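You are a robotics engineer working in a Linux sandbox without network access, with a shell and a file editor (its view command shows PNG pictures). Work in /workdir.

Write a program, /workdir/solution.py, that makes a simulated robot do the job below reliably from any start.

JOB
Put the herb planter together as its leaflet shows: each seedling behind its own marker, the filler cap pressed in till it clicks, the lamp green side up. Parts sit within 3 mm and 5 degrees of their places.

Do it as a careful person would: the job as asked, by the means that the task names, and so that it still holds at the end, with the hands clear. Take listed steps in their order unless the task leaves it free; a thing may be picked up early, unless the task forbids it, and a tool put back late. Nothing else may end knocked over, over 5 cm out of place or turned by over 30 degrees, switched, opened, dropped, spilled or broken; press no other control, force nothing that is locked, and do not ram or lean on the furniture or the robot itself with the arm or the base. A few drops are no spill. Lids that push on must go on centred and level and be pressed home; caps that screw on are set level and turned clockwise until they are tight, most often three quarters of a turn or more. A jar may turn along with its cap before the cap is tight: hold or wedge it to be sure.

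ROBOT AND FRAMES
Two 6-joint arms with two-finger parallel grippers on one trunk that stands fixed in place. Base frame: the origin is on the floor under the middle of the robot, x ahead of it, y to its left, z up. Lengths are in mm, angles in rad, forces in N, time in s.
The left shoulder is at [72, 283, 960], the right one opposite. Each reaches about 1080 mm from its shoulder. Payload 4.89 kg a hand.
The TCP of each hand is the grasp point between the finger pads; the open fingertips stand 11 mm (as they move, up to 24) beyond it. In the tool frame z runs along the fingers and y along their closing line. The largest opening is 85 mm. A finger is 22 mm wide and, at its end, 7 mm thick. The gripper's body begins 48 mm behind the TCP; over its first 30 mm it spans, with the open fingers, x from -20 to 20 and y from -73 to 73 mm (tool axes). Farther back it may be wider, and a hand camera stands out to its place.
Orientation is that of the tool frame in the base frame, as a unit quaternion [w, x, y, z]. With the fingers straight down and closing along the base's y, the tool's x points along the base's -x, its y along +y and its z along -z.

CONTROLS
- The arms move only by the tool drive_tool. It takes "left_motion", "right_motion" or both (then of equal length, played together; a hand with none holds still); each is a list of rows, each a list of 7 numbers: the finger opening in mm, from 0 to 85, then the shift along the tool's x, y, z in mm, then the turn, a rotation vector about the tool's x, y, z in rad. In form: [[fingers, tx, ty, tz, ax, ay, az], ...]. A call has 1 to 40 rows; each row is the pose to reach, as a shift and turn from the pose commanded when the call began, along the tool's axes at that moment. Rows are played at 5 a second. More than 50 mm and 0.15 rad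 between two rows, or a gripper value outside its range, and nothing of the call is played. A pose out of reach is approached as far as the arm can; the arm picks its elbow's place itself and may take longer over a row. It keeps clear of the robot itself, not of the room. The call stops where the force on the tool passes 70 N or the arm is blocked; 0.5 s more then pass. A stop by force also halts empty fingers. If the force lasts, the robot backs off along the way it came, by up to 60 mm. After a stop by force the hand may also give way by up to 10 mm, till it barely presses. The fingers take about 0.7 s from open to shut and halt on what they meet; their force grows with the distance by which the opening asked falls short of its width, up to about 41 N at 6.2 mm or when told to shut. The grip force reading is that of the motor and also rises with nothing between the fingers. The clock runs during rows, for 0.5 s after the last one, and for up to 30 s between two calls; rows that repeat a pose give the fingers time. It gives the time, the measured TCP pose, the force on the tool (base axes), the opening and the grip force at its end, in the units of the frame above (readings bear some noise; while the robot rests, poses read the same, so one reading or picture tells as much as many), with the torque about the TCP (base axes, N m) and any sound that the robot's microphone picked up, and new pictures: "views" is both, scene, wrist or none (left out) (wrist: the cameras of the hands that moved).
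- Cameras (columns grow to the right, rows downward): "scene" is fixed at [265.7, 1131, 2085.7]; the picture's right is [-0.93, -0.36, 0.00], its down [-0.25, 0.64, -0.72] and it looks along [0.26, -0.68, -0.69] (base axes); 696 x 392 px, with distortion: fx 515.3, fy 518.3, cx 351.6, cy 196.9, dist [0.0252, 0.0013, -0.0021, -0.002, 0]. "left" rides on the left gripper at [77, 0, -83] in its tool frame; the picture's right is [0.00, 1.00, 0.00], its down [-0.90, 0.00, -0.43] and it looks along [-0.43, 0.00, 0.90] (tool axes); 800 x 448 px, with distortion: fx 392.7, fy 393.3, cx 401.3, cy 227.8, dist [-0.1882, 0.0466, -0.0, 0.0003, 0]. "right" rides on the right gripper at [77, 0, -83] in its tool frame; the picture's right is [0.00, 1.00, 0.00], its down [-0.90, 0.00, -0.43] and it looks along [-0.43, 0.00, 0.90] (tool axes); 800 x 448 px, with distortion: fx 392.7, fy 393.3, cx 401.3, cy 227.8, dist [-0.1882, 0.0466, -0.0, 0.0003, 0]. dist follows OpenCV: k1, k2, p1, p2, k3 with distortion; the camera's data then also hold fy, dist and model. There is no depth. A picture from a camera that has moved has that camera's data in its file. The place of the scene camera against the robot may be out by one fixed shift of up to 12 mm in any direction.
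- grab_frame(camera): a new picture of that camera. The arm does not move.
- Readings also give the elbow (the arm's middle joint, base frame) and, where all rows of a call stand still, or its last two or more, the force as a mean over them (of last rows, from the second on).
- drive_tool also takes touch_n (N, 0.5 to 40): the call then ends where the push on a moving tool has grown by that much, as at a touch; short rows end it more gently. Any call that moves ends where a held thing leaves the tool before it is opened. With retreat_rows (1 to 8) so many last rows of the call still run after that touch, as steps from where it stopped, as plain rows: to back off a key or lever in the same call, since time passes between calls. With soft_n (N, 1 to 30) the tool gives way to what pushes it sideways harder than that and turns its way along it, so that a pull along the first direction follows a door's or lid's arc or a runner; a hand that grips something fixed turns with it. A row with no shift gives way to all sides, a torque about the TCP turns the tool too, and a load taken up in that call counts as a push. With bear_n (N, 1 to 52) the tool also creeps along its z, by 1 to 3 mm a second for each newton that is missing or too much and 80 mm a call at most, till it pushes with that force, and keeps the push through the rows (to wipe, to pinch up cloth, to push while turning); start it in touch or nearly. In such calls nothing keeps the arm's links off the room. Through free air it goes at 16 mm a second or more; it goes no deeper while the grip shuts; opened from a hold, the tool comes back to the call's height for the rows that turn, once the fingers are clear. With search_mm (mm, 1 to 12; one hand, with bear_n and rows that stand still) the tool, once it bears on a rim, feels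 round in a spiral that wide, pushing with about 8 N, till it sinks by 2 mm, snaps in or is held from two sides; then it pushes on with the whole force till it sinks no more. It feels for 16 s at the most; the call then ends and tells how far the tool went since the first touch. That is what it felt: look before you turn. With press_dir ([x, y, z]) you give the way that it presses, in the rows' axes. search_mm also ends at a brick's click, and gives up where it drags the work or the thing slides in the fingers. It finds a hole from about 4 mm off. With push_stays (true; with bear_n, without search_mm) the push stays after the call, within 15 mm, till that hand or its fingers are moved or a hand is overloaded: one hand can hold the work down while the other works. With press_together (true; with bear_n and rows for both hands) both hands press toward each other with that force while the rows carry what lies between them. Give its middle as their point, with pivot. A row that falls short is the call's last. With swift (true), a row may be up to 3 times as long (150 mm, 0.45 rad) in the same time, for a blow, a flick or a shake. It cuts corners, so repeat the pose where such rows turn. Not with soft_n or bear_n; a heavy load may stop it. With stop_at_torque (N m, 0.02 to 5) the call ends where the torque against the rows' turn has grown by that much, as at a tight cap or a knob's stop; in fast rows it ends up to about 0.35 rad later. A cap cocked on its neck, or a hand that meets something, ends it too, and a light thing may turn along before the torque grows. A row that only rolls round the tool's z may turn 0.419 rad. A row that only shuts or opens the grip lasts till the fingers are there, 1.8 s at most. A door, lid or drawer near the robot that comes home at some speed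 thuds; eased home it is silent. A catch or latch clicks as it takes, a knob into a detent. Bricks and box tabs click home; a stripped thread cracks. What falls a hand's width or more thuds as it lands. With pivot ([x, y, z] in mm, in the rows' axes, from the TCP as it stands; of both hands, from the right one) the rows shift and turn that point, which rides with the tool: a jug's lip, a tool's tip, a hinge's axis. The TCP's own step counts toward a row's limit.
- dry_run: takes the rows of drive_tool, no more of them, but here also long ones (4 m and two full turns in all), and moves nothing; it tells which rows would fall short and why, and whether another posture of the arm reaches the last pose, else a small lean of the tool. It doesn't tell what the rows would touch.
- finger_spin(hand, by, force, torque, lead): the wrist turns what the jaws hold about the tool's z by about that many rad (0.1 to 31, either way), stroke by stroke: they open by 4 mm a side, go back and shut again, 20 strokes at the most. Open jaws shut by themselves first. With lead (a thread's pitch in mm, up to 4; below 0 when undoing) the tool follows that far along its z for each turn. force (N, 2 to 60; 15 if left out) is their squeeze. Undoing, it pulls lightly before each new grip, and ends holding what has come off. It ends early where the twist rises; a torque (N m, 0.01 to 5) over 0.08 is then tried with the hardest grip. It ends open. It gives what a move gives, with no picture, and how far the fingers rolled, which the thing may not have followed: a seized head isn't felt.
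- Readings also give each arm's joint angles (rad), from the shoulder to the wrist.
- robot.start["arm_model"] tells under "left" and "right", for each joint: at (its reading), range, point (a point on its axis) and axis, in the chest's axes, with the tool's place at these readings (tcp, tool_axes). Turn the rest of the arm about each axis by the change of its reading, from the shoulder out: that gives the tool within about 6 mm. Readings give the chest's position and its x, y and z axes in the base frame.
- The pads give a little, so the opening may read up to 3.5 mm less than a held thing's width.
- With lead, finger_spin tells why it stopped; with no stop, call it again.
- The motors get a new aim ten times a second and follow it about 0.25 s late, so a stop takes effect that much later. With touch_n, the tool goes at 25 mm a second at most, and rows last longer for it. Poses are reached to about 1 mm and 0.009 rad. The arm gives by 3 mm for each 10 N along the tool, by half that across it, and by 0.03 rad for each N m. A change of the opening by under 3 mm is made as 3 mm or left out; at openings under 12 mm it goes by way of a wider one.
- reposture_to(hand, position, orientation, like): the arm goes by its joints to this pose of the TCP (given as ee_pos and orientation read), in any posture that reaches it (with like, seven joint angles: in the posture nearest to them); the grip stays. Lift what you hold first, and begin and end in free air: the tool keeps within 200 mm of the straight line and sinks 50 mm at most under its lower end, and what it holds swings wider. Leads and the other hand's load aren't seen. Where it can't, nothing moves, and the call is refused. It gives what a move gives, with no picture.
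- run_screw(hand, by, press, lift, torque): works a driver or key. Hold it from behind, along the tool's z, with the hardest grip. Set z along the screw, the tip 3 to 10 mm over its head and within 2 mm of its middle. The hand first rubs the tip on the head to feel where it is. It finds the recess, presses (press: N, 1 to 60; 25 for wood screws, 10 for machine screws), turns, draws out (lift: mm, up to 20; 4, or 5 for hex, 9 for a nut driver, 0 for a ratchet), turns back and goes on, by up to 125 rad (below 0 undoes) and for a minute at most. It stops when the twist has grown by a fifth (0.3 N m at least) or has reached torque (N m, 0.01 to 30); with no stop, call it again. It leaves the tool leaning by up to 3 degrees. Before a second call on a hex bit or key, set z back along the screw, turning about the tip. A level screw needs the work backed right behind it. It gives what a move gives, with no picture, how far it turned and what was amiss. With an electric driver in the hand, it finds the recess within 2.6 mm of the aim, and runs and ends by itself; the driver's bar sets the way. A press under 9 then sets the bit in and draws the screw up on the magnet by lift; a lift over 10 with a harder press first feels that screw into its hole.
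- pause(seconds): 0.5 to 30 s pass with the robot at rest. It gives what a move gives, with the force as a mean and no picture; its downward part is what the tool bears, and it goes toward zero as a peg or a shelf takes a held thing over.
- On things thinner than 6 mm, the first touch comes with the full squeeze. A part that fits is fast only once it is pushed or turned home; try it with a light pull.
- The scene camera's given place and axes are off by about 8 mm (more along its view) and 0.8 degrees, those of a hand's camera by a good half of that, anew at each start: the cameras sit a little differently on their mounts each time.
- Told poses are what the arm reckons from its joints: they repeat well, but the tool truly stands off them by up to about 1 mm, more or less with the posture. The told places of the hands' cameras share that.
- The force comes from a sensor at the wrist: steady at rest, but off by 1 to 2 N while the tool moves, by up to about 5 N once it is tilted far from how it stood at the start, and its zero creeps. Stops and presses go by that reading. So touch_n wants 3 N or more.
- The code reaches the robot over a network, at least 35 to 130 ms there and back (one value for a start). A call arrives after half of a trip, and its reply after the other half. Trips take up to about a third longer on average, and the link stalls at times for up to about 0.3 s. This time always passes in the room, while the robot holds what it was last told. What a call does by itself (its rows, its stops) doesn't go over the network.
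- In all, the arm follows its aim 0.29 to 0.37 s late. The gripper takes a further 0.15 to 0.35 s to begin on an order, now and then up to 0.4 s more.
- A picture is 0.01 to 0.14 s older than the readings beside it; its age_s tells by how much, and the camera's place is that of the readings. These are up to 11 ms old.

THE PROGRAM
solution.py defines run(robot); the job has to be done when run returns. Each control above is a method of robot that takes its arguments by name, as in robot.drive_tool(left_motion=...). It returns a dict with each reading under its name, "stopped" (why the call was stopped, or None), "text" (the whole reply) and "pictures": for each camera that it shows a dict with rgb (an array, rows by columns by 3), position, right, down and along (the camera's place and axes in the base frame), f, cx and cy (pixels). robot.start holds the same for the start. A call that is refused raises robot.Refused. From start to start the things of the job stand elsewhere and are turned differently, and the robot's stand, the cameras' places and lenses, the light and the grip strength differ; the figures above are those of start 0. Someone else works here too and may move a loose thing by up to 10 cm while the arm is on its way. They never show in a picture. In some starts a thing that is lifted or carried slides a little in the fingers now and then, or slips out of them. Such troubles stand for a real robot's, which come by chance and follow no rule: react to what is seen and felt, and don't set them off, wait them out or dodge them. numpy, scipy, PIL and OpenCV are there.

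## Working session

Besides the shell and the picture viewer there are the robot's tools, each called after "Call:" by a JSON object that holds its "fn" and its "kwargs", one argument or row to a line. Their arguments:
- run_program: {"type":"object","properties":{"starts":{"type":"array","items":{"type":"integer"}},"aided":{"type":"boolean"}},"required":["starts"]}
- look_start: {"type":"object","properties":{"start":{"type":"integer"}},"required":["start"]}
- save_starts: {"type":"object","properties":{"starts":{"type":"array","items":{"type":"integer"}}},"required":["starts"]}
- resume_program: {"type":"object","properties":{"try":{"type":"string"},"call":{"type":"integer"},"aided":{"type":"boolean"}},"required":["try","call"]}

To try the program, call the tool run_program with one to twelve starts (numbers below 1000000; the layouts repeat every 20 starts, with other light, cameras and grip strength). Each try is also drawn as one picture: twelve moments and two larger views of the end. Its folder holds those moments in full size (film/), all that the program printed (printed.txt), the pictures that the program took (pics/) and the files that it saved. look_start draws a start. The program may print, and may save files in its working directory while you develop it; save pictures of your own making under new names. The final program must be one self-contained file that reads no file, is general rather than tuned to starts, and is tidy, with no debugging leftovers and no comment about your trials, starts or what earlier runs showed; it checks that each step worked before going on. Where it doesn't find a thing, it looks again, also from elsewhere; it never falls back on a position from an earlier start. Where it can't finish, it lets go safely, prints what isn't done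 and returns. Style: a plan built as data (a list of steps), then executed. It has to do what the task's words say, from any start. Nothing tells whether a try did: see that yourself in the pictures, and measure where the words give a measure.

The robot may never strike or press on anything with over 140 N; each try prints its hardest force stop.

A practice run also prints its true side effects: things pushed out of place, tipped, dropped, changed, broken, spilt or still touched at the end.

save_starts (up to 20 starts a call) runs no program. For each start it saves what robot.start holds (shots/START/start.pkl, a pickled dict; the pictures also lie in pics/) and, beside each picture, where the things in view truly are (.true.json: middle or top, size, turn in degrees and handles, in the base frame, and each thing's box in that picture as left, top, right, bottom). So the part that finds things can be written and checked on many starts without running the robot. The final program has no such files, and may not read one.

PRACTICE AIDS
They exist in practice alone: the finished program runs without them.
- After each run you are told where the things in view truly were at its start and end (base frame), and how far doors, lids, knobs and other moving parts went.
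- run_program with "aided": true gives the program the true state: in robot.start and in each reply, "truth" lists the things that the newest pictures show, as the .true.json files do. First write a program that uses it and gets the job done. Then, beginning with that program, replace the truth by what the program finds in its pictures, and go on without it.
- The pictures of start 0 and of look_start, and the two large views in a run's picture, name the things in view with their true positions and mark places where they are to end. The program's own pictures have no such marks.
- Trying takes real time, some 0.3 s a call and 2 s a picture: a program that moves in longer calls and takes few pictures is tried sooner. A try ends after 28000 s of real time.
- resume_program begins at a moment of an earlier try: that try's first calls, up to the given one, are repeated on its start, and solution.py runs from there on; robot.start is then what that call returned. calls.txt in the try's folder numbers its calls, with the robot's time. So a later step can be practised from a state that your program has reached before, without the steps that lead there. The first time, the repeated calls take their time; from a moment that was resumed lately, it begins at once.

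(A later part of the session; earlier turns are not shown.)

```bash
cd /workdir; cat src/e_bench.py
```

```text
# ---------------------------------------------------------------- the table top

WORKSPACE = np.array([(590, -720), (1100, 720)])
TABLE_SPAN = 505.0  # how far to either side of the trough parts are looked for
# Likely errors of a pose, as fit takes them.
STANDING = (0.5, 0.5, 6, 3, 3, 1.5)  # of a part that was sighted upright
TUMBLED = (6, 6, 6, 4, 4, 5)         # of one that was sighted in another way
KNOWN = (0.7, 0.7, 3, 2.5, 2.5, 0.6)  # of one that was measured before
LEVEL = (0.05, 0.05, 3, 2.5, 2.5, 0.6)  # of such a one that stands
STEADY = (0.1, 0.1, 0.6, 2, 2, 0.6)  # of the planter
SEATED = (1, 1, 1, 2, 2, 1.5)  # of a part that was put in
# Pictures of the left half of the table, as x, y, yaw and tilt; those of the right half mirror them.
SWEEPS = [[(780, y, 0, 20) for y in (460, 240, 20)],
          [(690, y, 25, -10) for y in (520, 300, 80)] + [(950, y, -30, 15) for y in (80, 300, 520)]]
# Pictures of one spot, as yaw and tilt.
ALL_ROUND = ((-70, 10), (0, -10), (70, 10))
FAR_APART = ((-75, 28), (0, -20), (75, 28))
FROM_THE_FRONT = ((-40, 30), (0, 35), (40, 30))


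def good(found):
    return found.edges > 0.56 and found.colours > 0.55 and found.count > 20


def weight(found):
    """How strongly pictures speak for a fit."""
    return (found.edges - 0.5) * found.count ** 0.5


def leaning(target, yaw, tilt, distance):
    """The tool's pose from which its camera looks at a point."""
    axes = turn(Z, yaw) @ turn(Y, -tilt) @ DOWN
    return shift(*target) @ axes @ pose(LENS[:3, :3]) @ shift(z=-distance) @ inverse(LENS)


def spins(shape, at):
    """The poses that look like a given one, that one first where the part is not round."""
    if shape.rounded:
        level = np.degrees(np.arctan2(-at[2, 1], -at[2, 0])) if angle(at[:3, 2], Z) > 10 else 0
        return [at @ turn(Z, level + spin) for spin in range(0, 360, 15)]
    return [at, at @ turn(Z, 180)] if shape.half_turn else [at]


def nearest(shape, seat, at):
    """Of the poses that look like seat, the one that is the least turn away from at."""
    if shape.rounded:
        return pose((swing(at[:3, 2], seat[:3, 2]) @ at)[:3, :3], seat[:3, 3])
    return min(spins(shape, seat), key=lambda spun: turned(spun, at))


class Bench:
    """What is known of the table top, and the ways over it."""

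    def __init__(self, robot, kinds):
        self.arms = [Arm(robot, side) for side in ('right', 'left')]
        self.things = []
        self.missing = [Thing(kind) for kind in kinds]
        self.letdowns = []  # the tool's poses in grips that failed
        self.ghosts = []    # sightings that a closer look disproved: the part's kind and its pose
        self.table = 750.0
        self.region = WORKSPACE

    def all(self, kind):
        return [thing for thing in self.things if thing.kind == kind]

    def others(self, *left_out):
        return [thing for thing in self.things if thing not in left_out]

    def solid(self, *left_out):
        """The parts, which can hide one another."""
        return [thing for thing in self.others(*left_out) if thing.kind not in ('holder', 'leaflet')]

    def holder(self, thing):
        """The holder that a thing stands in, if it stands on a board."""
        foot = thing.at @ shift(z=-thing.shape.height)
        on_board = abs(foot[2, 3] - self.table - BOARD) < 4.5 and angle(foot[:3, 2], Z) < 8
        return [Thing('holder', foot @ shift(z=thing.shape.socket))] * bool(on_board and thing.shape.socket)

    def relocate(self, thing, at):
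        """Notes a thing's new pose; the planter moves as a whole."""
        if thing.fitted:
            motion = at @ inverse(thing.at)
            for part in self.things:
                part.at = motion @ part.at if part.fitted else part.at
        thing.at = at

    def lose(self, thing):
        self.things.remove(thing)
        self.missing.insert(0, thing)

    # ------------------------------------------------------------ getting about

    def gaps(self, arm, tool, opening, things, load=None, floor=None):
        """The room that a pose leaves to the floor and to each thing, beyond a safe margin."""
        groups = [carry(tool, points) for points in hand_points(round(opening))]
        groups += [arm.posture(tool).bones, np.zeros((0, 3)) if load is None else carry(tool, load)]
        points = np.vstack(groups)
        margins = np.repeat([1, 3, 6, 64, 2], [len(group) for group in groups])
        floor = self.table + BOARD if floor is None else floor
        return np.array([(points[:, 2] - margins).min() - floor]
                        + [(thing.distance(points, margins + 20) - margins).min() for thing in things])

    def route(self, arm, goal):
        """Corners of a way to a pose that keeps the arm and its load clear of everything."""
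        load = carry(arm.hold, arm.load.shape.skin) if arm.load else None
        things = self.others(arm.load)

        def room(tool):
            return self.gaps(arm, tool, arm.opening, things, load)

        ends = [(end, room(end)) for end in (arm.aim, goal)]

        def clear(tool, margin):
            needed = np.min([gaps - 2 + 0.2 * apart(tool, end) for end, gaps in ends], axis=0)
            return arm.reaches(tool, 0) and (room(tool) >= np.minimum(needed, margin)).all()

        top = max(arm.aim[2, 3], goal[2, 3])
        for margin in (18, 6):
            for rise, back in sorted(product((0, 30, 70, 120, 170, 230), (0, 90, 200)), key=sum):
                corners = [arm.drawn_in(shift(z=top + rise - end[2, 3]) @ end, back) for end, _ in ends] + [goal]
                legs = [leg for leg in zip([arm.aim] + corners, corners) if not np.allclose(*leg, atol=1e-3)]
                if all(clear(tool, margin) for leg in legs for tool in arm.line(*leg, 22, 9)):
                    return [end for _, end in legs] or [goal]
        raise Trouble(f'there is no clear way for the {arm.side} arm')

    def park(self, arm):
        rest = shift(500, 500 * arm.sign, 1100) @ DOWN
        if apart(arm.aim, rest) > 10:
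            arm.move(*self.route(arm, rest))

    def go(self, arm, goal, look=False):
        """Takes an arm to a pose, with the other one out of its way."""
        for other in self.arms:
            if other is not arm:
                self.park(other)
        return arm.move(*self.route(arm, goal), look=look)

    def look_over(self, arm, target, yaw, tilt):
        """A picture of a point, from above the tallest part."""
        ceiling = max([self.table + 210] + [thing.skin[:, 2].max() for thing in self.solid() if thing.fitted]) + 25
        for distance in range(280, 520, 10):
            tool = leaning(target, yaw, tilt, distance)
            if carry(tool, np.vstack(hand_points(OPEN)))[:, 2].min() > ceiling:
                break
        arm.opening, tool = OPEN, arm.drawn_in(tool)
        for _ in range(8):
            if self.gaps(arm, tool, OPEN, self.things).min() < 15:
                tool = arm.drawn_in(shift(z=12) @ tool, 16)
        return self.go(arm, tool, look=True)

    def look_around(self, arm, target, angles=ALL_ROUND):
        facing = arm.posture(leaning(target, 0, 0, 300)).pan * (angles != FROM_THE_FRONT)
        return [self.look_over(arm, target, facing + yaw, tilt) for yaw, tilt in angles]

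    def sweep(self, arm, stops):
        return [self.look_over(arm, (x, y * arm.sign, self.table + 40), yaw * arm.sign, tilt)
                for x, y, yaw, tilt in stops]

    def handiest(self, target):
        """The free arm that has the least far to reach to a point."""
        return min((arm for arm in self.arms if not arm.load), key=lambda arm: np.linalg.norm(target - arm.shoulder))

    # ------------------------------------------------------------ finding things

    def measure(self, thing, views, freedom=None, reach=4.0, calibrate=False):
        """Fits a thing to pictures, from where it is thought to be."""
        views = [view for view in views if view.covers(thing.skin)] or views
        guess = thing.at
        if not freedom and angle(guess[:3, 2], Z) < 1.5:
            guess, freedom = levelled(guess), STEADY if thing.fitted else LEVEL
        return fit(views, thing.kind, guess, freedom or KNOWN, self.solid(thing) + self.holder(thing), reach,
                   shift(*thing.middle), calibrate)

    def confirm(self, thing, views):
        """Makes sure that a thing is where it was, and notes its pose more exactly."""
        found = self.measure(thing, views)
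        if good(found) or found.edges > 0.7 and found.count > 100:
            self.relocate(thing, found.at)
        elif found.colours < 0.4 or found.count > 20 and (found.edges < 0.4 or apart(found.at, thing.at) > 2.5):
            thing.doubtful = True
            raise Trouble(f'the {thing.kind} is not where it was')

    def stances(self, thing, effort):
        """Poses to search for, with the search's step and their likely errors.

        By effort: as laid out, turned any way, fallen over, on top of something, leaning on something.
        """
        shape = thing.shape
        big = shape.skin[:, 0].max() > 100
        step = 7.0 if big else 3.0 if effort < 2 else 4.5
        stride = min(15, np.degrees(1.6 * step / shape.skin[:, 0].max()))
        feet = [thing.skin[:, 2].min() - self.table] if thing.fitted and thing.at is not None else shape.stands
        yaws, leans = np.arange(0, 180 if shape.half_turn and effort < 2 else 360, stride), [turn(X, 0)]
        if effort == 0:
            yaws = [side + off for side in range(0, 180 if shape.half_turn else 360, 90)
                    for off in stride * np.arange(-2, 3)]
        if effort > 1 and (thing.fitted or thing.kind == 'leaflet') or effort == 1 and shape.rounded:
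            feet = []
        elif effort > 1:
            feet = (0, BOARD) if effort == 2 else range(0, 100, 11)
            leans += [turn(X, lean) for lean in shape.lies]
        if effort > 2 and big and thing.at is not None:
            yaws = np.degrees(np.arctan2(thing.at[1, 0], thing.at[0, 0])) + stride * np.arange(-8, 9)
        if effort > 3:
            leans = ([turn(axis, lean) for axis in (X, Y) for lean in (-28, -14, 14, 28)] if big else
                     [turn(X, lean) for lean in range(15, 180, 15)])
        poses = [shift(z=self.table + foot) @ shape.resting(lean, yaw) for foot, lean in product(feet, leans)
                 for yaw in ([0] if shape.rounded and abs(lean[2, 2]) > 0.999 else yaws)]
        return poses, step, STANDING if effort < 2 else TUMBLED

    def sightings(self, thing, views, region, effort):
        """Fits at the poses at which the pictures show a thing's kind."""
        stances, step, freedom = self.stances(thing, effort)
        rough = not views[0].arm.calibrated
        guesses = search(views, thing.shape, stances, *np.clip(region, *self.region), step) if stances else []
        fits = [self.measure(Thing(thing.kind, guess), views, freedom, step * (2 if rough else 1.5), rough)
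                for guess in guesses]
        return list(filter(good, fits))

    def believable(self, kind, at):
        """Whether a sighting is neither of a part that is known nor one that was disproved."""
        new = Thing(kind, at)
        if any(kind == ghost and apart(at, where) < 12 and turned(at, nearest(new.shape, where, at)) < 20
               for ghost, where in self.ghosts):
            return False
        return all(np.linalg.norm(new.middle - thing.middle) > 20 and np.mean(thing.distance(new.skin, 2) < 1) < 0.2
                   for thing in self.things if thing.family == new.family)

    def gather(self, kind, albums, effort):
        """Notes the missing things of a kind that sets of pictures show, each within its region.
        A weak sighting is looked at from nearby first."""
        wanted = [thing for thing in self.missing if thing.kind == kind]
        fits = [found for album in albums if wanted for found in self.sightings(wanted[0], *album, effort)]
        for found in sorted(fits, key=weight, reverse=True):
            if not wanted or not self.believable(kind, found.at):
                continue
            if weight(found) < 1.7 and kind != 'leaflet' and all(arm.calibrated for arm in self.arms):
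                seen = Thing(kind, found.at)
                found = self.measure(seen, self.look_around(self.handiest(seen.middle), seen.middle), TUMBLED)
                if not good(found) or weight(found) < 0.8:
                    self.ghosts.append((kind, seen.at))
                    continue
            thing = wanted.pop(0)
            if thing.at is None:
                thing.at = nearest(thing.shape, found.at, turn(Z, -45))
            self.relocate(thing, nearest(thing.shape, found.at, thing.at))
            self.missing.remove(thing)
            self.things.append(thing)

    def gather_all(self, albums, efforts):
        for effort in range(efforts):
            for kind in dict.fromkeys(thing.kind for thing in self.missing):
                self.gather(kind, albums, effort)

    def half(self, arm):
        """An arm's half of the table."""
        return np.c_[WORKSPACE[:, 0], sorted([-60 * arm.sign, WORKSPACE[1, 1] * arm.sign])]

    def comb(self, sweeps):
        """Searches the whole table for missing parts, from one set of directions after another."""
        for stops in sweeps:
            if any(thing.kind != 'leaflet' for thing in self.missing):
                free = [arm for arm in self.arms if not arm.load]
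                self.gather_all([(self.sweep(arm, stops), self.half(arm) if len(free) > 1 else WORKSPACE)
                                 for arm in free], 4)

    def calibrate(self, arm, kind):
        """Finds how a camera sits on its hand, from all round a big part. Returns the pictures."""
        arm.move(shift(z=max(0, 1080 - arm.aim[2, 3])) @ arm.aim)
        for thing in self.all(kind):
            self.lose(thing)
        for stops in SWEEPS:
            views = self.sweep(arm, stops)
            for effort in range(2):
                self.gather(kind, [(views, WORKSPACE)], effort)
            if self.all(kind):
                break
        else:
            raise Trouble(f'the {kind} is not to be seen')
        gauge = self.all(kind)[0]
        views += self.look_around(arm, gauge.at[:3, 3], FAR_APART)
        for reach in (12, 3):
            found = self.measure(gauge, views, (1, 1, 3, 8, 8, 8), reach, calibrate=True)
            gauge.at, arm.mount = found.at, found.mount
        if found.edges < 0.7:
            arm.mount = np.eye(4)
            raise Trouble(f'the pictures of the {kind} disagree')
        height = found.at[2, 3] - gauge.shape.height - gauge.shape.stands[0]
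        self.table = (self.table + height) / 2 if any(other.calibrated for other in self.arms) else height
        arm.calibrated = True
        return views

    def balance(self, arm, views):
        """Sets a camera's colours so that the trough is white."""
        for trough in self.all('trough'):
            points = carry(trough.at, trough.shape.patches[0][1])
            seen = np.vstack([view.smooth[tuple(view.project(points[view.shows(points)]).astype(int).T[::-1])]
                              for view in views])
            if len(seen):
                arm.balance = 1 / np.median(seen / seen.mean(axis=1, keepdims=True), axis=0)
        for view in views:
            view.cache.clear()
```

```bash
cd /workdir; cat src/f_steps.py
```

```text
# ---------------------------------------------------------------- the plan

# point: where the pads meet the part; heading: 0 closes along its y; bite: how far the
# fingertips go beyond the point; squeeze and spread: the openings to hold and to clear it;
# tilts: how far the tool may lean from the part's z; cost: how much other grips are preferred;
# stages: openings at which the jaws halt as they shut, so as not to overshoot into a soft part.
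Grip = namedtuple('Grip', 'point heading width bite squeeze spread tilts cost stages', defaults=[()])
UPRIGHT = (0, 10, 20, 30, 38, 45, 52, -10, -20, -30, -38, -45, -52)
STEEP = (52, 60, 70, -60, -70)
CROSSWISE = (77, 90, 105, -77, -90, -105)
UPENDED = (120, 135, -120, -135)
GRIPS = {
    'float': [Grip((0, 0, -16), 0, 12, 10, 0, 32, UPRIGHT[:7], 0),
              Grip((0, 0, -22), 0, 12, 2, 0, 32, STEEP, 15),
              Grip((0, 0, -50), 0, 12, 6, 0, 32, CROSSWISE, 10)],
    'deck': [Grip((0, -34.4, -4), heading, 51, bite, 0, 62, tilts, 0) for heading in (0, 180)
             for bite, tilts in ((4.5, (0,)), (3, (10, -10)))]
            + [Grip((x, 12, -4), heading, 29, 4.5, 0, 42, (0,), 15) for x in (-36, 36) for heading in (90, 270)],
    'cup': [Grip((0, 0, -5), 0, 56, 7, 48.5, 68, UPRIGHT + STEEP[1:], 0),
            Grip((0, 0, -7), 0, 56, 10, 48.5, 68, CROSSWISE, 0),
            Grip((0, 0, -38), 0, 39, 6, 35, 62, UPENDED, 10)],
    'seedling': [Grip((0, 0, -8), 0, 35, 7, 31.5, 47, UPRIGHT + STEEP[1:], 0, (38, 34.5)),
                 Grip((0, 0, -12), 0, 35, 10, 31.5, 47, CROSSWISE, 0, (38, 34.5))],
    'marker': [Grip((0, 0, -7), heading, 38, bite, 0, 49, tilts, 9 - bite) for heading in (90, 270)
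               for bite, tilts in ((9, UPRIGHT), (-3, (70, -70)), (-5, (60, -60)), (0.8, (90, -90)))],
    'cap': [Grip((0, 0, -5), 0, 36, 4.5, 33, 48, UPRIGHT, 0),
            Grip((0, 0, -7), 0, 36, -2, 33, 48, (45, 52, 60, -45, -52) + UPENDED, 15)],
    'post': [Grip((0, 0, -40), 0, 14, 14, 0, 34, UPRIGHT[:7], 0),
             Grip((0, 0, -65), 0, 14, 14, 0, 34, UPRIGHT[3:7], -3),
             *[Grip((0, 0, -65), 0, 14, bite, 0, 34, (tilt, -tilt), 30 - 3 * bite)
               for tilt, bite in ((70, 2), (60, 0), (48, -2.5))],
             Grip((0, 0, -100), 0, 14, 5, 0, 34, (90, -90), 10)],
    'lamp': [Grip((x, 0, -6), heading, 36, 9, 0, 50, UPRIGHT, abs(x) / 3)
             for x in (0, -25, 25, -50, 50) for heading in (0, 180)],
}
FINGERTIPS = Grip((0, 0, 0), 0, 0, 0, 0, 0, UPRIGHT[:3], 0)

# gauges: the big parts on which the right and the left camera are calibrated.
Survey = namedtuple('Survey', 'title gauges')
# seat: the part's top on its base; entry: how far it goes in; hover: how far over its seat it is
# lined up; drop: how far over it it may be let go; push: the force with which it may feel for its
# hole; hides: it covers its base, which has to be measured before it is fetched.
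Insert = namedtuple('Insert', 'title kind base seat entry hover drop push hides', defaults=(0, 10, False))
Press = namedtuple('Press', 'title kind forces')
Check = namedtuple('Check', 'title')

COLUMNS = {'sage': -CUP_PITCH, 'dill': 0.0, 'mint': CUP_PITCH}
PLAN = [
    Survey('find the parts', ('deck', 'trough')),
    Insert('float into its tube', 'float', 'trough', (*FLOAT_AT, 36), 35, 50),
    Insert('deck onto the trough', 'deck', 'trough', (0, 0, 10), 6, 56, drop=2, hides=True),
    *[Insert(f'net cup for the {herb}', 'cup', 'deck', (COLUMNS[herb], CUP_ROW, 10), 45, 60, drop=12)
      for herb in reversed(HERBS)],
    *[Insert(f'{herb} seedling', f'{herb} seedling', 'deck', (COLUMNS[herb], CUP_ROW, 27), 53, 66, drop=10, push=0)
      for herb in HERBS],
    *[Insert(f'{herb} marker', f'{herb} marker', 'deck', (COLUMNS[herb], SLOT_ROW, 26), 24, 38, drop=6)
      for herb in HERBS],
    Insert('filler cap into its hole', 'cap', 'deck', (*CAP_AT, 14), 5, 26, drop=3),
    Press('filler cap pressed till it clicks', 'cap', (12, 20, 28, 36, 44, 52)),
    Insert('left post', 'post', 'deck', (-POST_SPAN, CUP_ROW, 154), 45, 67),
    Insert('right post', 'post', 'deck', (POST_SPAN, CUP_ROW, 154), 45, 67),
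    Insert('lamp, green side up', 'lamp', 'deck', (0, CUP_ROW, 151), 19, 34, hides=True),
    Check('last look at the planter'),
]
MOST_TRIES = 12

# ---------------------------------------------------------------- handling parts

STAND_OFF = 70.0
# Likely errors of a held part about the tool's axes: as it was gripped, and after it has slid.
IN_HAND = (0.3, 0.8, 0.3, 0.5, 0.5, 0.8)
SLID = (0.5, 5, 0.5, 3, 0.6, 3)
SIDESTEPS = (0, 0, 3, -3, 5.5, -5.5)  # along the camera's sight, for one try at a seat after another
Berth = namedtuple('Berth', 'at entry hover drop push')  # a pose to take a part from or bring it to
Way = namedtuple('Way', 'cost arm grip hold tool')       # hold: the tool in the part's frame


def holds(shape, grips):
    """The ways to grip a part: their cost, the grip, and the tool in the part's frame."""
    ways = []
    for grip in grips:
        for tilt in grip.tilts:
            tool = (shift(*grip.point) @ turn(Z, grip.heading) @ turn(Y, -tilt) @ DOWN
                    @ shift(z=grip.bite - fingertip(grip.width)))
            if shape.distance(carry(tool, hand_points(grip.spread)[2]), 20).min() > 3:
                ways.append((grip.cost + 3 * (tilt < 0), grip, tool))
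    return ways


def squared(held, planned, point):
    """A part's pose in the tool's frame, once the pads have centred it and squared it to themselves."""
    axes = swing(held[:3, :3] @ planned[1, :3], Y) @ pose(held[:3, :3])
    return shift(*carry(held, point) * [1, 0, 1]) @ axes @ shift(*-point)


def sits(shape, at, seat):
    """Whether a pose is that of a seat."""
    seat = nearest(shape, seat, at)
    x, y, z = carry(at, -Z * min(shape.height / 2, 25)) - carry(seat, -Z * min(shape.height / 2, 25))
    return np.hypot(x, y) < 3.2 and abs(z) < 3 and turned(at, seat) < 5


class Hands(Bench):
    """Takes parts up and puts them down."""

    def best_way(self, arm, grip, hold, thing, berth, limit=np.inf, lax=0):
        """The easiest way for the hand to meet a part in a berth; its cost is endless if there is none."""
        things, best = self.others(thing), Way(np.inf, arm, grip, hold, None)
        floor = min(self.table + BOARD, carry(berth.at, thing.shape.skin)[:, 2].min())
        for count, spun in enumerate(spins(thing.shape, berth.at)):
            tool = spun @ hold
            lean = angle(tool[:3, 2], -Z)
            cost = lean / 10 + (lean / 17) ** 2 + 40 * count * thing.shape.half_turn
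            if cost > min(limit, best.cost) or not all(
                    arm.reaches(stop, 4 - lax) for stop in (tool, tool @ shift(z=-STAND_OFF), shift(z=berth.hover) @ tool)):
                continue
            posture = arm.posture(tool)
            cost += abs(posture.roll) / 60 + 60 / (posture.slack + 5)
            cost += 12 * sum(apart(tool, failed) < 15 and turned(tool, failed) < 25 for failed in self.letdowns)
            if cost > min(limit, best.cost):
                continue
            gaps = self.gaps(arm, tool, grip.width, things, floor=floor)
            if berth.drop and -berth.drop - lax < gaps.min() < 0:
                tool = shift(z=min(0.3 - gaps.min(), berth.drop)) @ tool
                gaps = self.gaps(arm, tool, grip.width, things, floor=floor)
            passes = [(tool @ shift(z=-back), grip.spread) for back in (0, 15, 35, STAND_OFF)]
            for stop, opening in passes + [(shift(z=berth.hover * share) @ tool, grip.width) for share in (0.5, 1)]:
                if gaps.min() >= -lax:
                    gaps = np.minimum(gaps, self.gaps(arm, stop, opening, things, floor=floor))
            cost += 6 * np.sum(np.clip(1 - gaps / 10, 0, 1) ** 2)
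            if gaps.min() >= -lax and cost < best.cost:
                best = Way(cost, arm, grip, hold, tool)
        return best

    def way_in(self, arm, berth):
        """The way to bring the held thing into a berth, if need be with less than the usual room."""
        for lax in (0, 3):
            way = self.best_way(arm, arm.grip, inverse(arm.hold), arm.load, berth, lax=lax)
            if way.cost < np.inf:
                return way
        return None

    def choose(self, thing, start, goal, options):
        """The arm and grip with which a thing can be both taken from one berth and put into another."""
        best = Way(np.inf, None, None, None, None)
        for cost, arm, grip, hold in options:
            take = self.best_way(arm, grip, hold, thing, start, best.cost - cost)
            cost += take.cost
            if cost < best.cost:
                cost += self.best_way(arm, grip, hold, thing, goal, best.cost - cost).cost
                best = take._replace(cost=cost) if cost < best.cost else best
        return best

    def options(self, thing, berth=None):
        """All arms and grips for a thing, or those that can meet it in a berth."""
        return [(cost, arm, grip, hold) for cost, grip, hold in holds(thing.shape, GRIPS[thing.family])
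                for arm in self.arms if not berth or self.best_way(arm, grip, hold, thing, berth).cost < np.inf]

    def rests(self, thing, at):
        """Berths in which a thing may wait: where it is at a pose, or in front of the trough."""
        shape, lying = thing.shape, Thing(thing.kind, at)
        spots = [(*lying.middle[:2], lying.skin[:, 2].min())]
        spots += [(*carry(trough.at, (0, -125, 0))[:2], self.table) for trough in self.all('trough')]
        leans = [0] * (0 in shape.stands) + [lean for lean in shape.lies if lean < 120]
        for spot, lean in product(spots, leans):
            for yaw in range(0, 360, 30) if lean else [0]:
                rest = shift(*spot) @ shape.resting(turn(X, lean), yaw)
                skin = carry(rest, shape.skin)
                if (spot[2] < self.table + 12 and skin[:, 0].min() > WORKSPACE[0, 0] + 25
                        and all(other.distance(skin, 10).min() > 8 for other in self.others(thing))):
                    yield Berth(rest, 0, 40, 4, 0)

    def detour(self, thing, start, goal):
        """A way to a rest from which a thing can go to its goal, or at least is no longer upside down."""
        takes, puts = self.options(thing, start), self.options(thing, goal)
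        best = Way(np.inf, None, None, None, None), None
        for rest in self.rests(thing, thing.at):
            way = self.choose(thing, start, rest, takes)
            if way.cost < best[0].cost:
                onward = self.choose(thing, rest._replace(drop=0), goal, puts).cost
                cost = way.cost + (min(onward, 200) if thing.at[2, 2] < -0.5 else onward)
                best = (way._replace(cost=cost), rest) if cost < best[0].cost else best
        return best

    def fetch(self, thing, way, rise):
        """Takes a thing and lifts it clear."""
        arm, grip, hold = way.arm, way.grip, inverse(thing.at) @ way.tool
        arm.opening = grip.spread
        views = [self.go(arm, way.tool @ shift(z=-STAND_OFF), look=True)]
        self.letdowns.append(way.tool)
        self.confirm(thing, views)
        arm.move(thing.at @ hold @ shift(z=-STAND_OFF))
        thing.doubtful, arm.grip = True, grip
        if arm.feel(arm.aim[:3, 2] * STAND_OFF, 5):
            if apart(arm.at, thing.at @ hold) > 3:
                raise Trouble(f'the hand met something on its way to the {thing.kind}')
            hold = inverse(thing.at) @ arm.aim @ shift(z=-1.5)
        views.append(arm.move(thing.at @ hold, look=True))
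        self.confirm(thing, views)
        miss = carry(inverse(arm.at), (thing.at @ hold)[:3, 3]) * [1, 1, 0]
        if np.linalg.norm(miss) > 0.7:
            arm.move(arm.aim @ shift(*miss))
        held = inverse(arm.at) @ thing.at
        for opening in (*grip.stages, grip.squeeze):
            arm.fingers(opening)
        if not (grip.squeeze or grip.width) - 4 < arm.width < grip.width + 3:
            raise Trouble(f'the fingers missed the {thing.kind}')
        self.letdowns.pop()
        self.things += self.holder(thing)
        thing.home, thing.doubtful = thing.at, False
        arm.load, arm.taken_at, arm.setbacks, arm.misses, arm.sounds = thing, arm.width, 0, 0, ''
        arm.hold = arm.gripped = squared(held, inverse(hold), carry(hold, fingertip(grip.width) * Z))
        self.look_at_load(arm, [arm.move(shift(z=rise) @ arm.aim, look=True)])

    def look_at_load(self, arm, views):
        """Sees how the held thing sits in the fingers, and whether it is still there."""
        thing, grip, tool = arm.load, arm.grip, views[-1].tool
        views, pads = [view.in_tool_frame() for view in views], shift(z=12)
        squash = pose(np.diag([1, np.clip(arm.span / grip.width, 0.8, 1) if grip.squeeze else 1, 1]))

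        def seen(guess, freedom, reach):
            found = fit(views, thing.kind, squash @ guess, freedom, reach=reach, frame=pads)
            return found._replace(at=found.at @ inverse(squash @ guess) @ guess)

        found = seen(arm.gripped, IN_HAND, 3)
        if found.edges < 0.85:
            guesses = [shift(*-sunk * tool[2, :3]) @ about(pads[:3, 3], turn(Y, swung)) @ arm.gripped
                       for sunk, swung in product((0, 4, 8, -5, -11), (0, -4, 4, -9, 9, -15, 15))]
            slid = max((seen(at, SLID, 4) for at in guesses), key=lambda other: other.edges * good(other))
            if good(slid) and slid.edges > found.edges + 0.13:
                found, arm.gripped = slid, slid.at
        if not good(found) and (found.colours < 0.3 or arm.width < arm.taken_at - 2):
            arm.load, thing.doubtful = None, True
            raise Trouble(f'the {thing.kind} has left the {arm.side} hand')
        arm.hold = found.at if good(found) else arm.gripped
        thing.at = tool @ arm.hold

    def lower(self, arm, goal, berth, early):
        """Lowers the held thing by feel till the tool is at its goal, or early mm over it.
        Returns how far it stayed over that."""
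        def left():
            return arm.at[2, 3] - goal[2, 3] - early

        stopped = arm.feel(-Z * max(0.1, left() + early - berth.entry - 4), 3.5)
        if not stopped:
            arm.trim(shift(z=berth.entry + 4) @ goal)
        beyond = 3 if berth.push and not early else 0.5 - min(early, 0.5)
        for height, stride in ((berth.entry - early - 6, 1.2), (6, 3.5), (-beyond, 1.2)):
            if not stopped and left() > max(height, -beyond) + 0.5:
                stopped = arm.feel(-Z * (left() - max(height, -beyond)), stride)
        for search in ({}, {'search_mm': 3}, {'search_mm': 3}):
            if touched(stopped) and berth.push and left() > 2:
                arm.push(berth.push, **search)
                if search and left() > berth.entry - early - 3:
                    break
        return left()

    def release(self, arm):
        """Opens the fingers and draws the hand back. Returns a picture of what it has left."""
        if arm.load:
            arm.load.doubtful, arm.load = True, None
        arm.fingers(arm.grip.spread)
        arm.grip = None
        return arm.move(arm.drawn_in(arm.aim @ shift(z=-STAND_OFF)), look=True)

    def set_down(self, arm, berths):
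        """Puts the held thing into the first of the berths that it can be brought to."""
        for berth in berths:
            if way := self.way_in(arm, berth):
                self.go(arm, shift(z=berth.hover) @ way.tool)
                self.lower(arm, way.tool, berth, 0)
                break
        else:
            arm.feel(-Z * (arm.load.skin[:, 2].min() - self.table), 3.5)
        self.release(arm)

    def put_back(self, arm):
        thing = arm.load
        socket = thing.shape.socket * bool(self.holder(Thing(thing.kind, thing.home)))
        self.things = [other for other in self.things if other.kind != 'holder' or other.distance(
            carry(thing.home, [(0, 0, -thing.shape.height)]))[0] > 0]
        home = Berth(thing.home, socket, 60, 3, 8 * bool(socket and not thing.shape.leafy))
        self.set_down(arm, [home, *self.rests(thing, thing.home)])


# ---------------------------------------------------------------- doing the steps

class Job(Hands):
    """Carries the steps of a plan out, and keeps track of those that are done."""

    def __init__(self, robot, plan):
        super().__init__(robot, ['trough', *(step.kind for step in plan if isinstance(step, Insert)), 'leaflet'])
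        self.plan = plan
        self.done = {}  # the steps that are done, each with its part
        self.missing[0].fitted = True

    def undone(self):
        return [step for step in self.plan if step not in self.done]

    def carry_out(self, step):
        action = {Survey: self.survey, Insert: self.insert, Press: self.press, Check: self.check}[type(step)]
        self.done[step] = action(step)

    def the(self, kind):
        """The known things of a kind, after a search of the table if there are none."""
        for sweeps in ([], SWEEPS):
            self.comb(sweeps)
            if self.all(kind):
                return self.all(kind)[0]
        raise Trouble(f'the {kind} is not to be seen')

    def berth(self, step):
        return Berth(self.the(step.base).at @ shift(*step.seat), step.entry, step.hover, step.drop, step.push)

    def base(self):
        """The part by which the planter's place is told."""
        return next((deck for deck in self.all('deck') + self.missing if deck.kind == 'deck' and deck.fitted),
                    next(iter(self.all('trough')), None))

    # ------------------------------------------------------------ the steps

    def survey(self, step):
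        albums = [(self.calibrate(arm, gauge), self.half(arm)) for arm, gauge in zip(self.arms, step.gauges)]
        for arm, (views, _) in zip(self.arms, albums):
            self.balance(arm, views)
        middle = self.the('trough').at[1, 3]
        self.region = np.c_[WORKSPACE[:, 0], [middle - TABLE_SPAN, middle + TABLE_SPAN]]
        self.gather('leaflet', [([view for views, _ in albums for view in views], WORKSPACE)], 0)
        self.gather_all(albums, 3)
        self.comb(SWEEPS[1:])

    def insert(self, step):
        loose = [thing for thing in self.all(step.kind) if not thing.fitted]
        arm = next((arm for arm in self.arms if arm.load), None)
        if arm and arm.load not in loose:
            self.put_back(arm)
            raise Trouble('another part was in the hand')
        thing = next((thing for thing in loose if not arm and sits(thing.shape, thing.at, self.berth(step).at)), None)
        if not thing:
            thing = self.deliver(arm or self.take(step), step)
        thing.fitted, thing.doubtful = True, False
        return thing

    def take(self, step):
        """Gets a part for a step into a hand that can bring it to its seat. Returns the arm."""
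        for _ in range(4):
            if all(thing.fitted for thing in self.all(step.kind)):
                self.comb(SWEEPS)
            goal = self.berth(step)
            starts = {thing: Berth(thing.at, 0, step.hover, 0, 0) for thing in self.all(step.kind) if not thing.fitted}
            if not starts:
                raise Trouble(f'no {step.kind} is to be seen')
            ways = {thing: self.choose(thing, start, goal, self.options(thing)) for thing, start in starts.items()}
            thing = min(ways, key=lambda thing: ways[thing].cost)
            way, rest = (ways[thing], None) if ways[thing].cost < np.inf else self.detour(thing, starts[thing], goal)
            if way.cost == np.inf:
                thing.doubtful = True
                raise Trouble(f'there is no way to grip the {thing.kind}')
            if step.hides:
                base = self.the(step.base)
                self.confirm(base, self.look_around(way.arm, base.at[:3, 3]))
            self.fetch(thing, way, step.hover)
            if not rest:
                return way.arm
            self.set_down(way.arm, [rest, starts[thing]._replace(drop=4)])
            self.hunt(thing)
        raise Trouble(f'the {step.kind} does not come to lie handily')

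    def line_up(self, arm, step):
        """Brings the held thing over its seat, by sight. Returns the tool's pose with the thing
        seated, and how far over that it has to be let go."""
        thing, planned = arm.load, arm.gripped
        way = self.way_in(arm, self.berth(step))
        if not way:
            raise Trouble(f'the {thing.kind} cannot be brought to its seat as it is held')
        early = round((way.tool @ arm.hold)[2, 3] - self.berth(step).at[2, 3], 2)
        above = shift(z=step.hover - early) @ way.tool
        views = [self.go(arm, arm.drawn_in(shift(z=14) @ above), look=True), arm.move(above, look=True)]
        for last in (False, False, True):
            self.look_at_load(arm, views)
            if apart(arm.gripped, planned) > 3 or turned(arm.gripped, planned) > 3:
                raise Trouble(f'the {thing.kind} has slid in the fingers')
            if not step.hides:
                self.confirm(self.the(step.base), views)
            hover = shift(z=step.hover) @ nearest(thing.shape, self.berth(step).at, thing.at)
            motion = hover @ inverse(thing.at)
            if last or apart(hover, thing.at) < 1.5 and turned(hover, thing.at) < 0.5:
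                break
            views[1] = arm.move(motion @ arm.aim, look=True)
        aside = unit(np.cross(arm.aim[:3, 1], Z)) * SIDESTEPS[arm.misses] * bool(step.push)
        goal = pose((motion @ arm.aim)[:3, :3], (motion @ views[1].tool)[:3, 3] + aside)
        arm.move(shift(*arm.aim[:3, 3] - arm.at[:3, 3]) @ goal)
        return shift(z=-step.hover) @ goal, early

    def deliver(self, arm, step):
        """Puts the held thing into its seat, lets go and looks at it."""
        thing = arm.load
        goal, early = self.line_up(arm, step)
        berth = self.berth(step)
        if self.lower(arm, goal, berth, early) > np.clip(step.entry / 2, 3, 6):
            arm.move(shift(z=goal[2, 3] + step.hover - arm.aim[2, 3]) @ arm.aim)
            arm.misses += 1
            raise Trouble(f'the {thing.kind} did not go in')
        thing.at = nearest(thing.shape, berth.at, thing.at)
        arm.hold = inverse(arm.at) @ thing.at
        found = self.measure(thing, [self.release(arm)], SEATED)
        if not (good(found) and weight(found) > 1.1 and sits(thing.shape, found.at, thing.at)):
            self.hunt(thing)
            if thing in self.missing or not sits(thing.shape, thing.at, self.berth(step).at):
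                raise Trouble(f'the {thing.kind} does not sit right')
        return thing

    def press(self, step):
        cap = self.the(step.kind)
        berth = Berth(cap.at, 0, 20, 0, 0)
        way = min((self.best_way(arm, grip, hold, cap, berth)._replace(hold=cost)
                   for cost, grip, hold in holds(cap.shape, [FINGERTIPS]) for arm in self.arms),
                  key=lambda way: way.cost + way.hold)
        if way.cost == np.inf:
            raise Trouble(f'there is no way to press the {cap.kind}')
        arm, hold, heard = way.arm, inverse(cap.at) @ way.tool, any('snap' in arm.sounds for arm in self.arms)
        arm.opening = 0
        self.confirm(self.base(), [self.go(arm, way.tool @ shift(z=-STAND_OFF), look=True)])
        arm.move(shift(z=10) @ cap.at @ hold)
        arm.grip, arm.sounds = FINGERTIPS, ''
        if not touched(arm.feel(-Z * 16, 1.5)):
            cap.doubtful = True
            raise Trouble(f'the {cap.kind} is not under the fingers')
        for force in step.forces:
            arm.push(force)
            if heard or 'snap' in arm.sounds:
                break
        self.release(arm)
        if not heard and 'snap' not in arm.sounds:
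            print(f'No click was heard from the {cap.kind}; it is looked at instead.')
            views = self.look_around(arm, cap.middle)
            self.confirm(self.base(), views)
            if self.measure(cap, views, STANDING).at[2, 3] > cap.at[2, 3]:
                raise Trouble(f'the {cap.kind} is not home')
        return cap

    def check(self, step):
        base = self.the('deck')
        views = self.look_around(self.handiest(base.middle), base.middle + 50 * Z, FROM_THE_FRONT)
        self.confirm(base, views)
        for thing in self.mounted():
            thing.doubtful = self.astray(thing, views)
        if any(thing.doubtful for thing in self.things):
            raise Trouble('a part does not seem to sit right')

    # ------------------------------------------------------------ putting things right

    def mounted(self):
        """The parts that sit in the planter's trough and deck."""
        return [thing for thing in self.things if thing.fitted and thing.kind not in ('trough', 'deck')]

    def astray(self, thing, views):
        """Whether the pictures show that a thing is not in the seat that it was put in."""
        step = next(step for step, part in self.done.items() if part is thing and isinstance(step, Insert))
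        seat = self.berth(step).at
        found = self.measure(thing, views, SEATED)
        if good(found):
            return not sits(thing.shape, found.at, seat)
        return found.colours < 0.3 or found.count > 40 and found.edges < 0.4

    def hunt(self, thing):
        """Finds a thing again whose place is in doubt, and whatever it may have upset."""
        spot = np.r_[np.clip(thing.middle[:2], *self.region), min(thing.middle[2], self.table + 60)]
        views = self.look_around(self.handiest(spot), spot)
        album = [(views, spot[:2] + [[-170], [170]])]
        held = [arm.load for arm in self.arms]
        near = [other for other in self.solid(*held) if other.distance(spot[None])[0] < 150 or other is thing]
        for other in near:
            if other is self.base() or not other.fitted:
                found = self.measure(other, views, TUMBLED if other.doubtful and not other.fitted else None)
                if good(found):
                    self.relocate(other, found.at)
                elif other.doubtful or found.count > 40:
                    self.lose(other)
        self.gather_all(album, 2)
        for other in near:
            if other in self.mounted() and self.base() in self.things and self.astray(other, views):
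                self.done = {step: part for step, part in self.done.items() if part is not other}
                other.fitted = False
                self.lose(other)
        for other in near:
            other.doubtful = False
        self.gather_all(album, 5)
        self.comb(SWEEPS)

    def recover(self):
        """Frees the hands after a trouble, unless it is worth going on, and finds what is in doubt."""
        for arm in self.arms:
            if arm.load:
                arm.setbacks += 1
                self.look_at_load(arm, [arm.look()])
                if arm.setbacks > 6 or arm.misses == len(SIDESTEPS):
                    self.put_back(arm)
            elif arm.grip:
                self.release(arm)
        while doubts := [thing for thing in self.things if thing.doubtful]:
            self.hunt(doubts[0])

    def finish(self):
        """Lets go of what is still held and takes both hands away."""
        for arm, _ in product(self.arms, range(3)):
            try:
                if arm.load:
                    self.look_at_load(arm, [arm.look()])
                    self.put_back(arm)
                elif arm.grip:
                    self.release(arm)
                self.park(arm)
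            except Trouble as trouble:
                print(f'While clearing away: {trouble}')


def run(robot):
    job, troubles = Job(robot, PLAN), Counter()
    while job.undone() and troubles[job.undone()[0]] < MOST_TRIES:
        try:
            job.recover()
            job.carry_out(job.undone()[0])
        except Trouble as trouble:
            step = job.undone()[0]
            troubles[step] += 1
            print(f'{step.title}: {trouble}')
    job.finish()
    print('Not done: ' + '; '.join(step.title for step in job.undone()) if job.undone() else 'The planter is done.')
```

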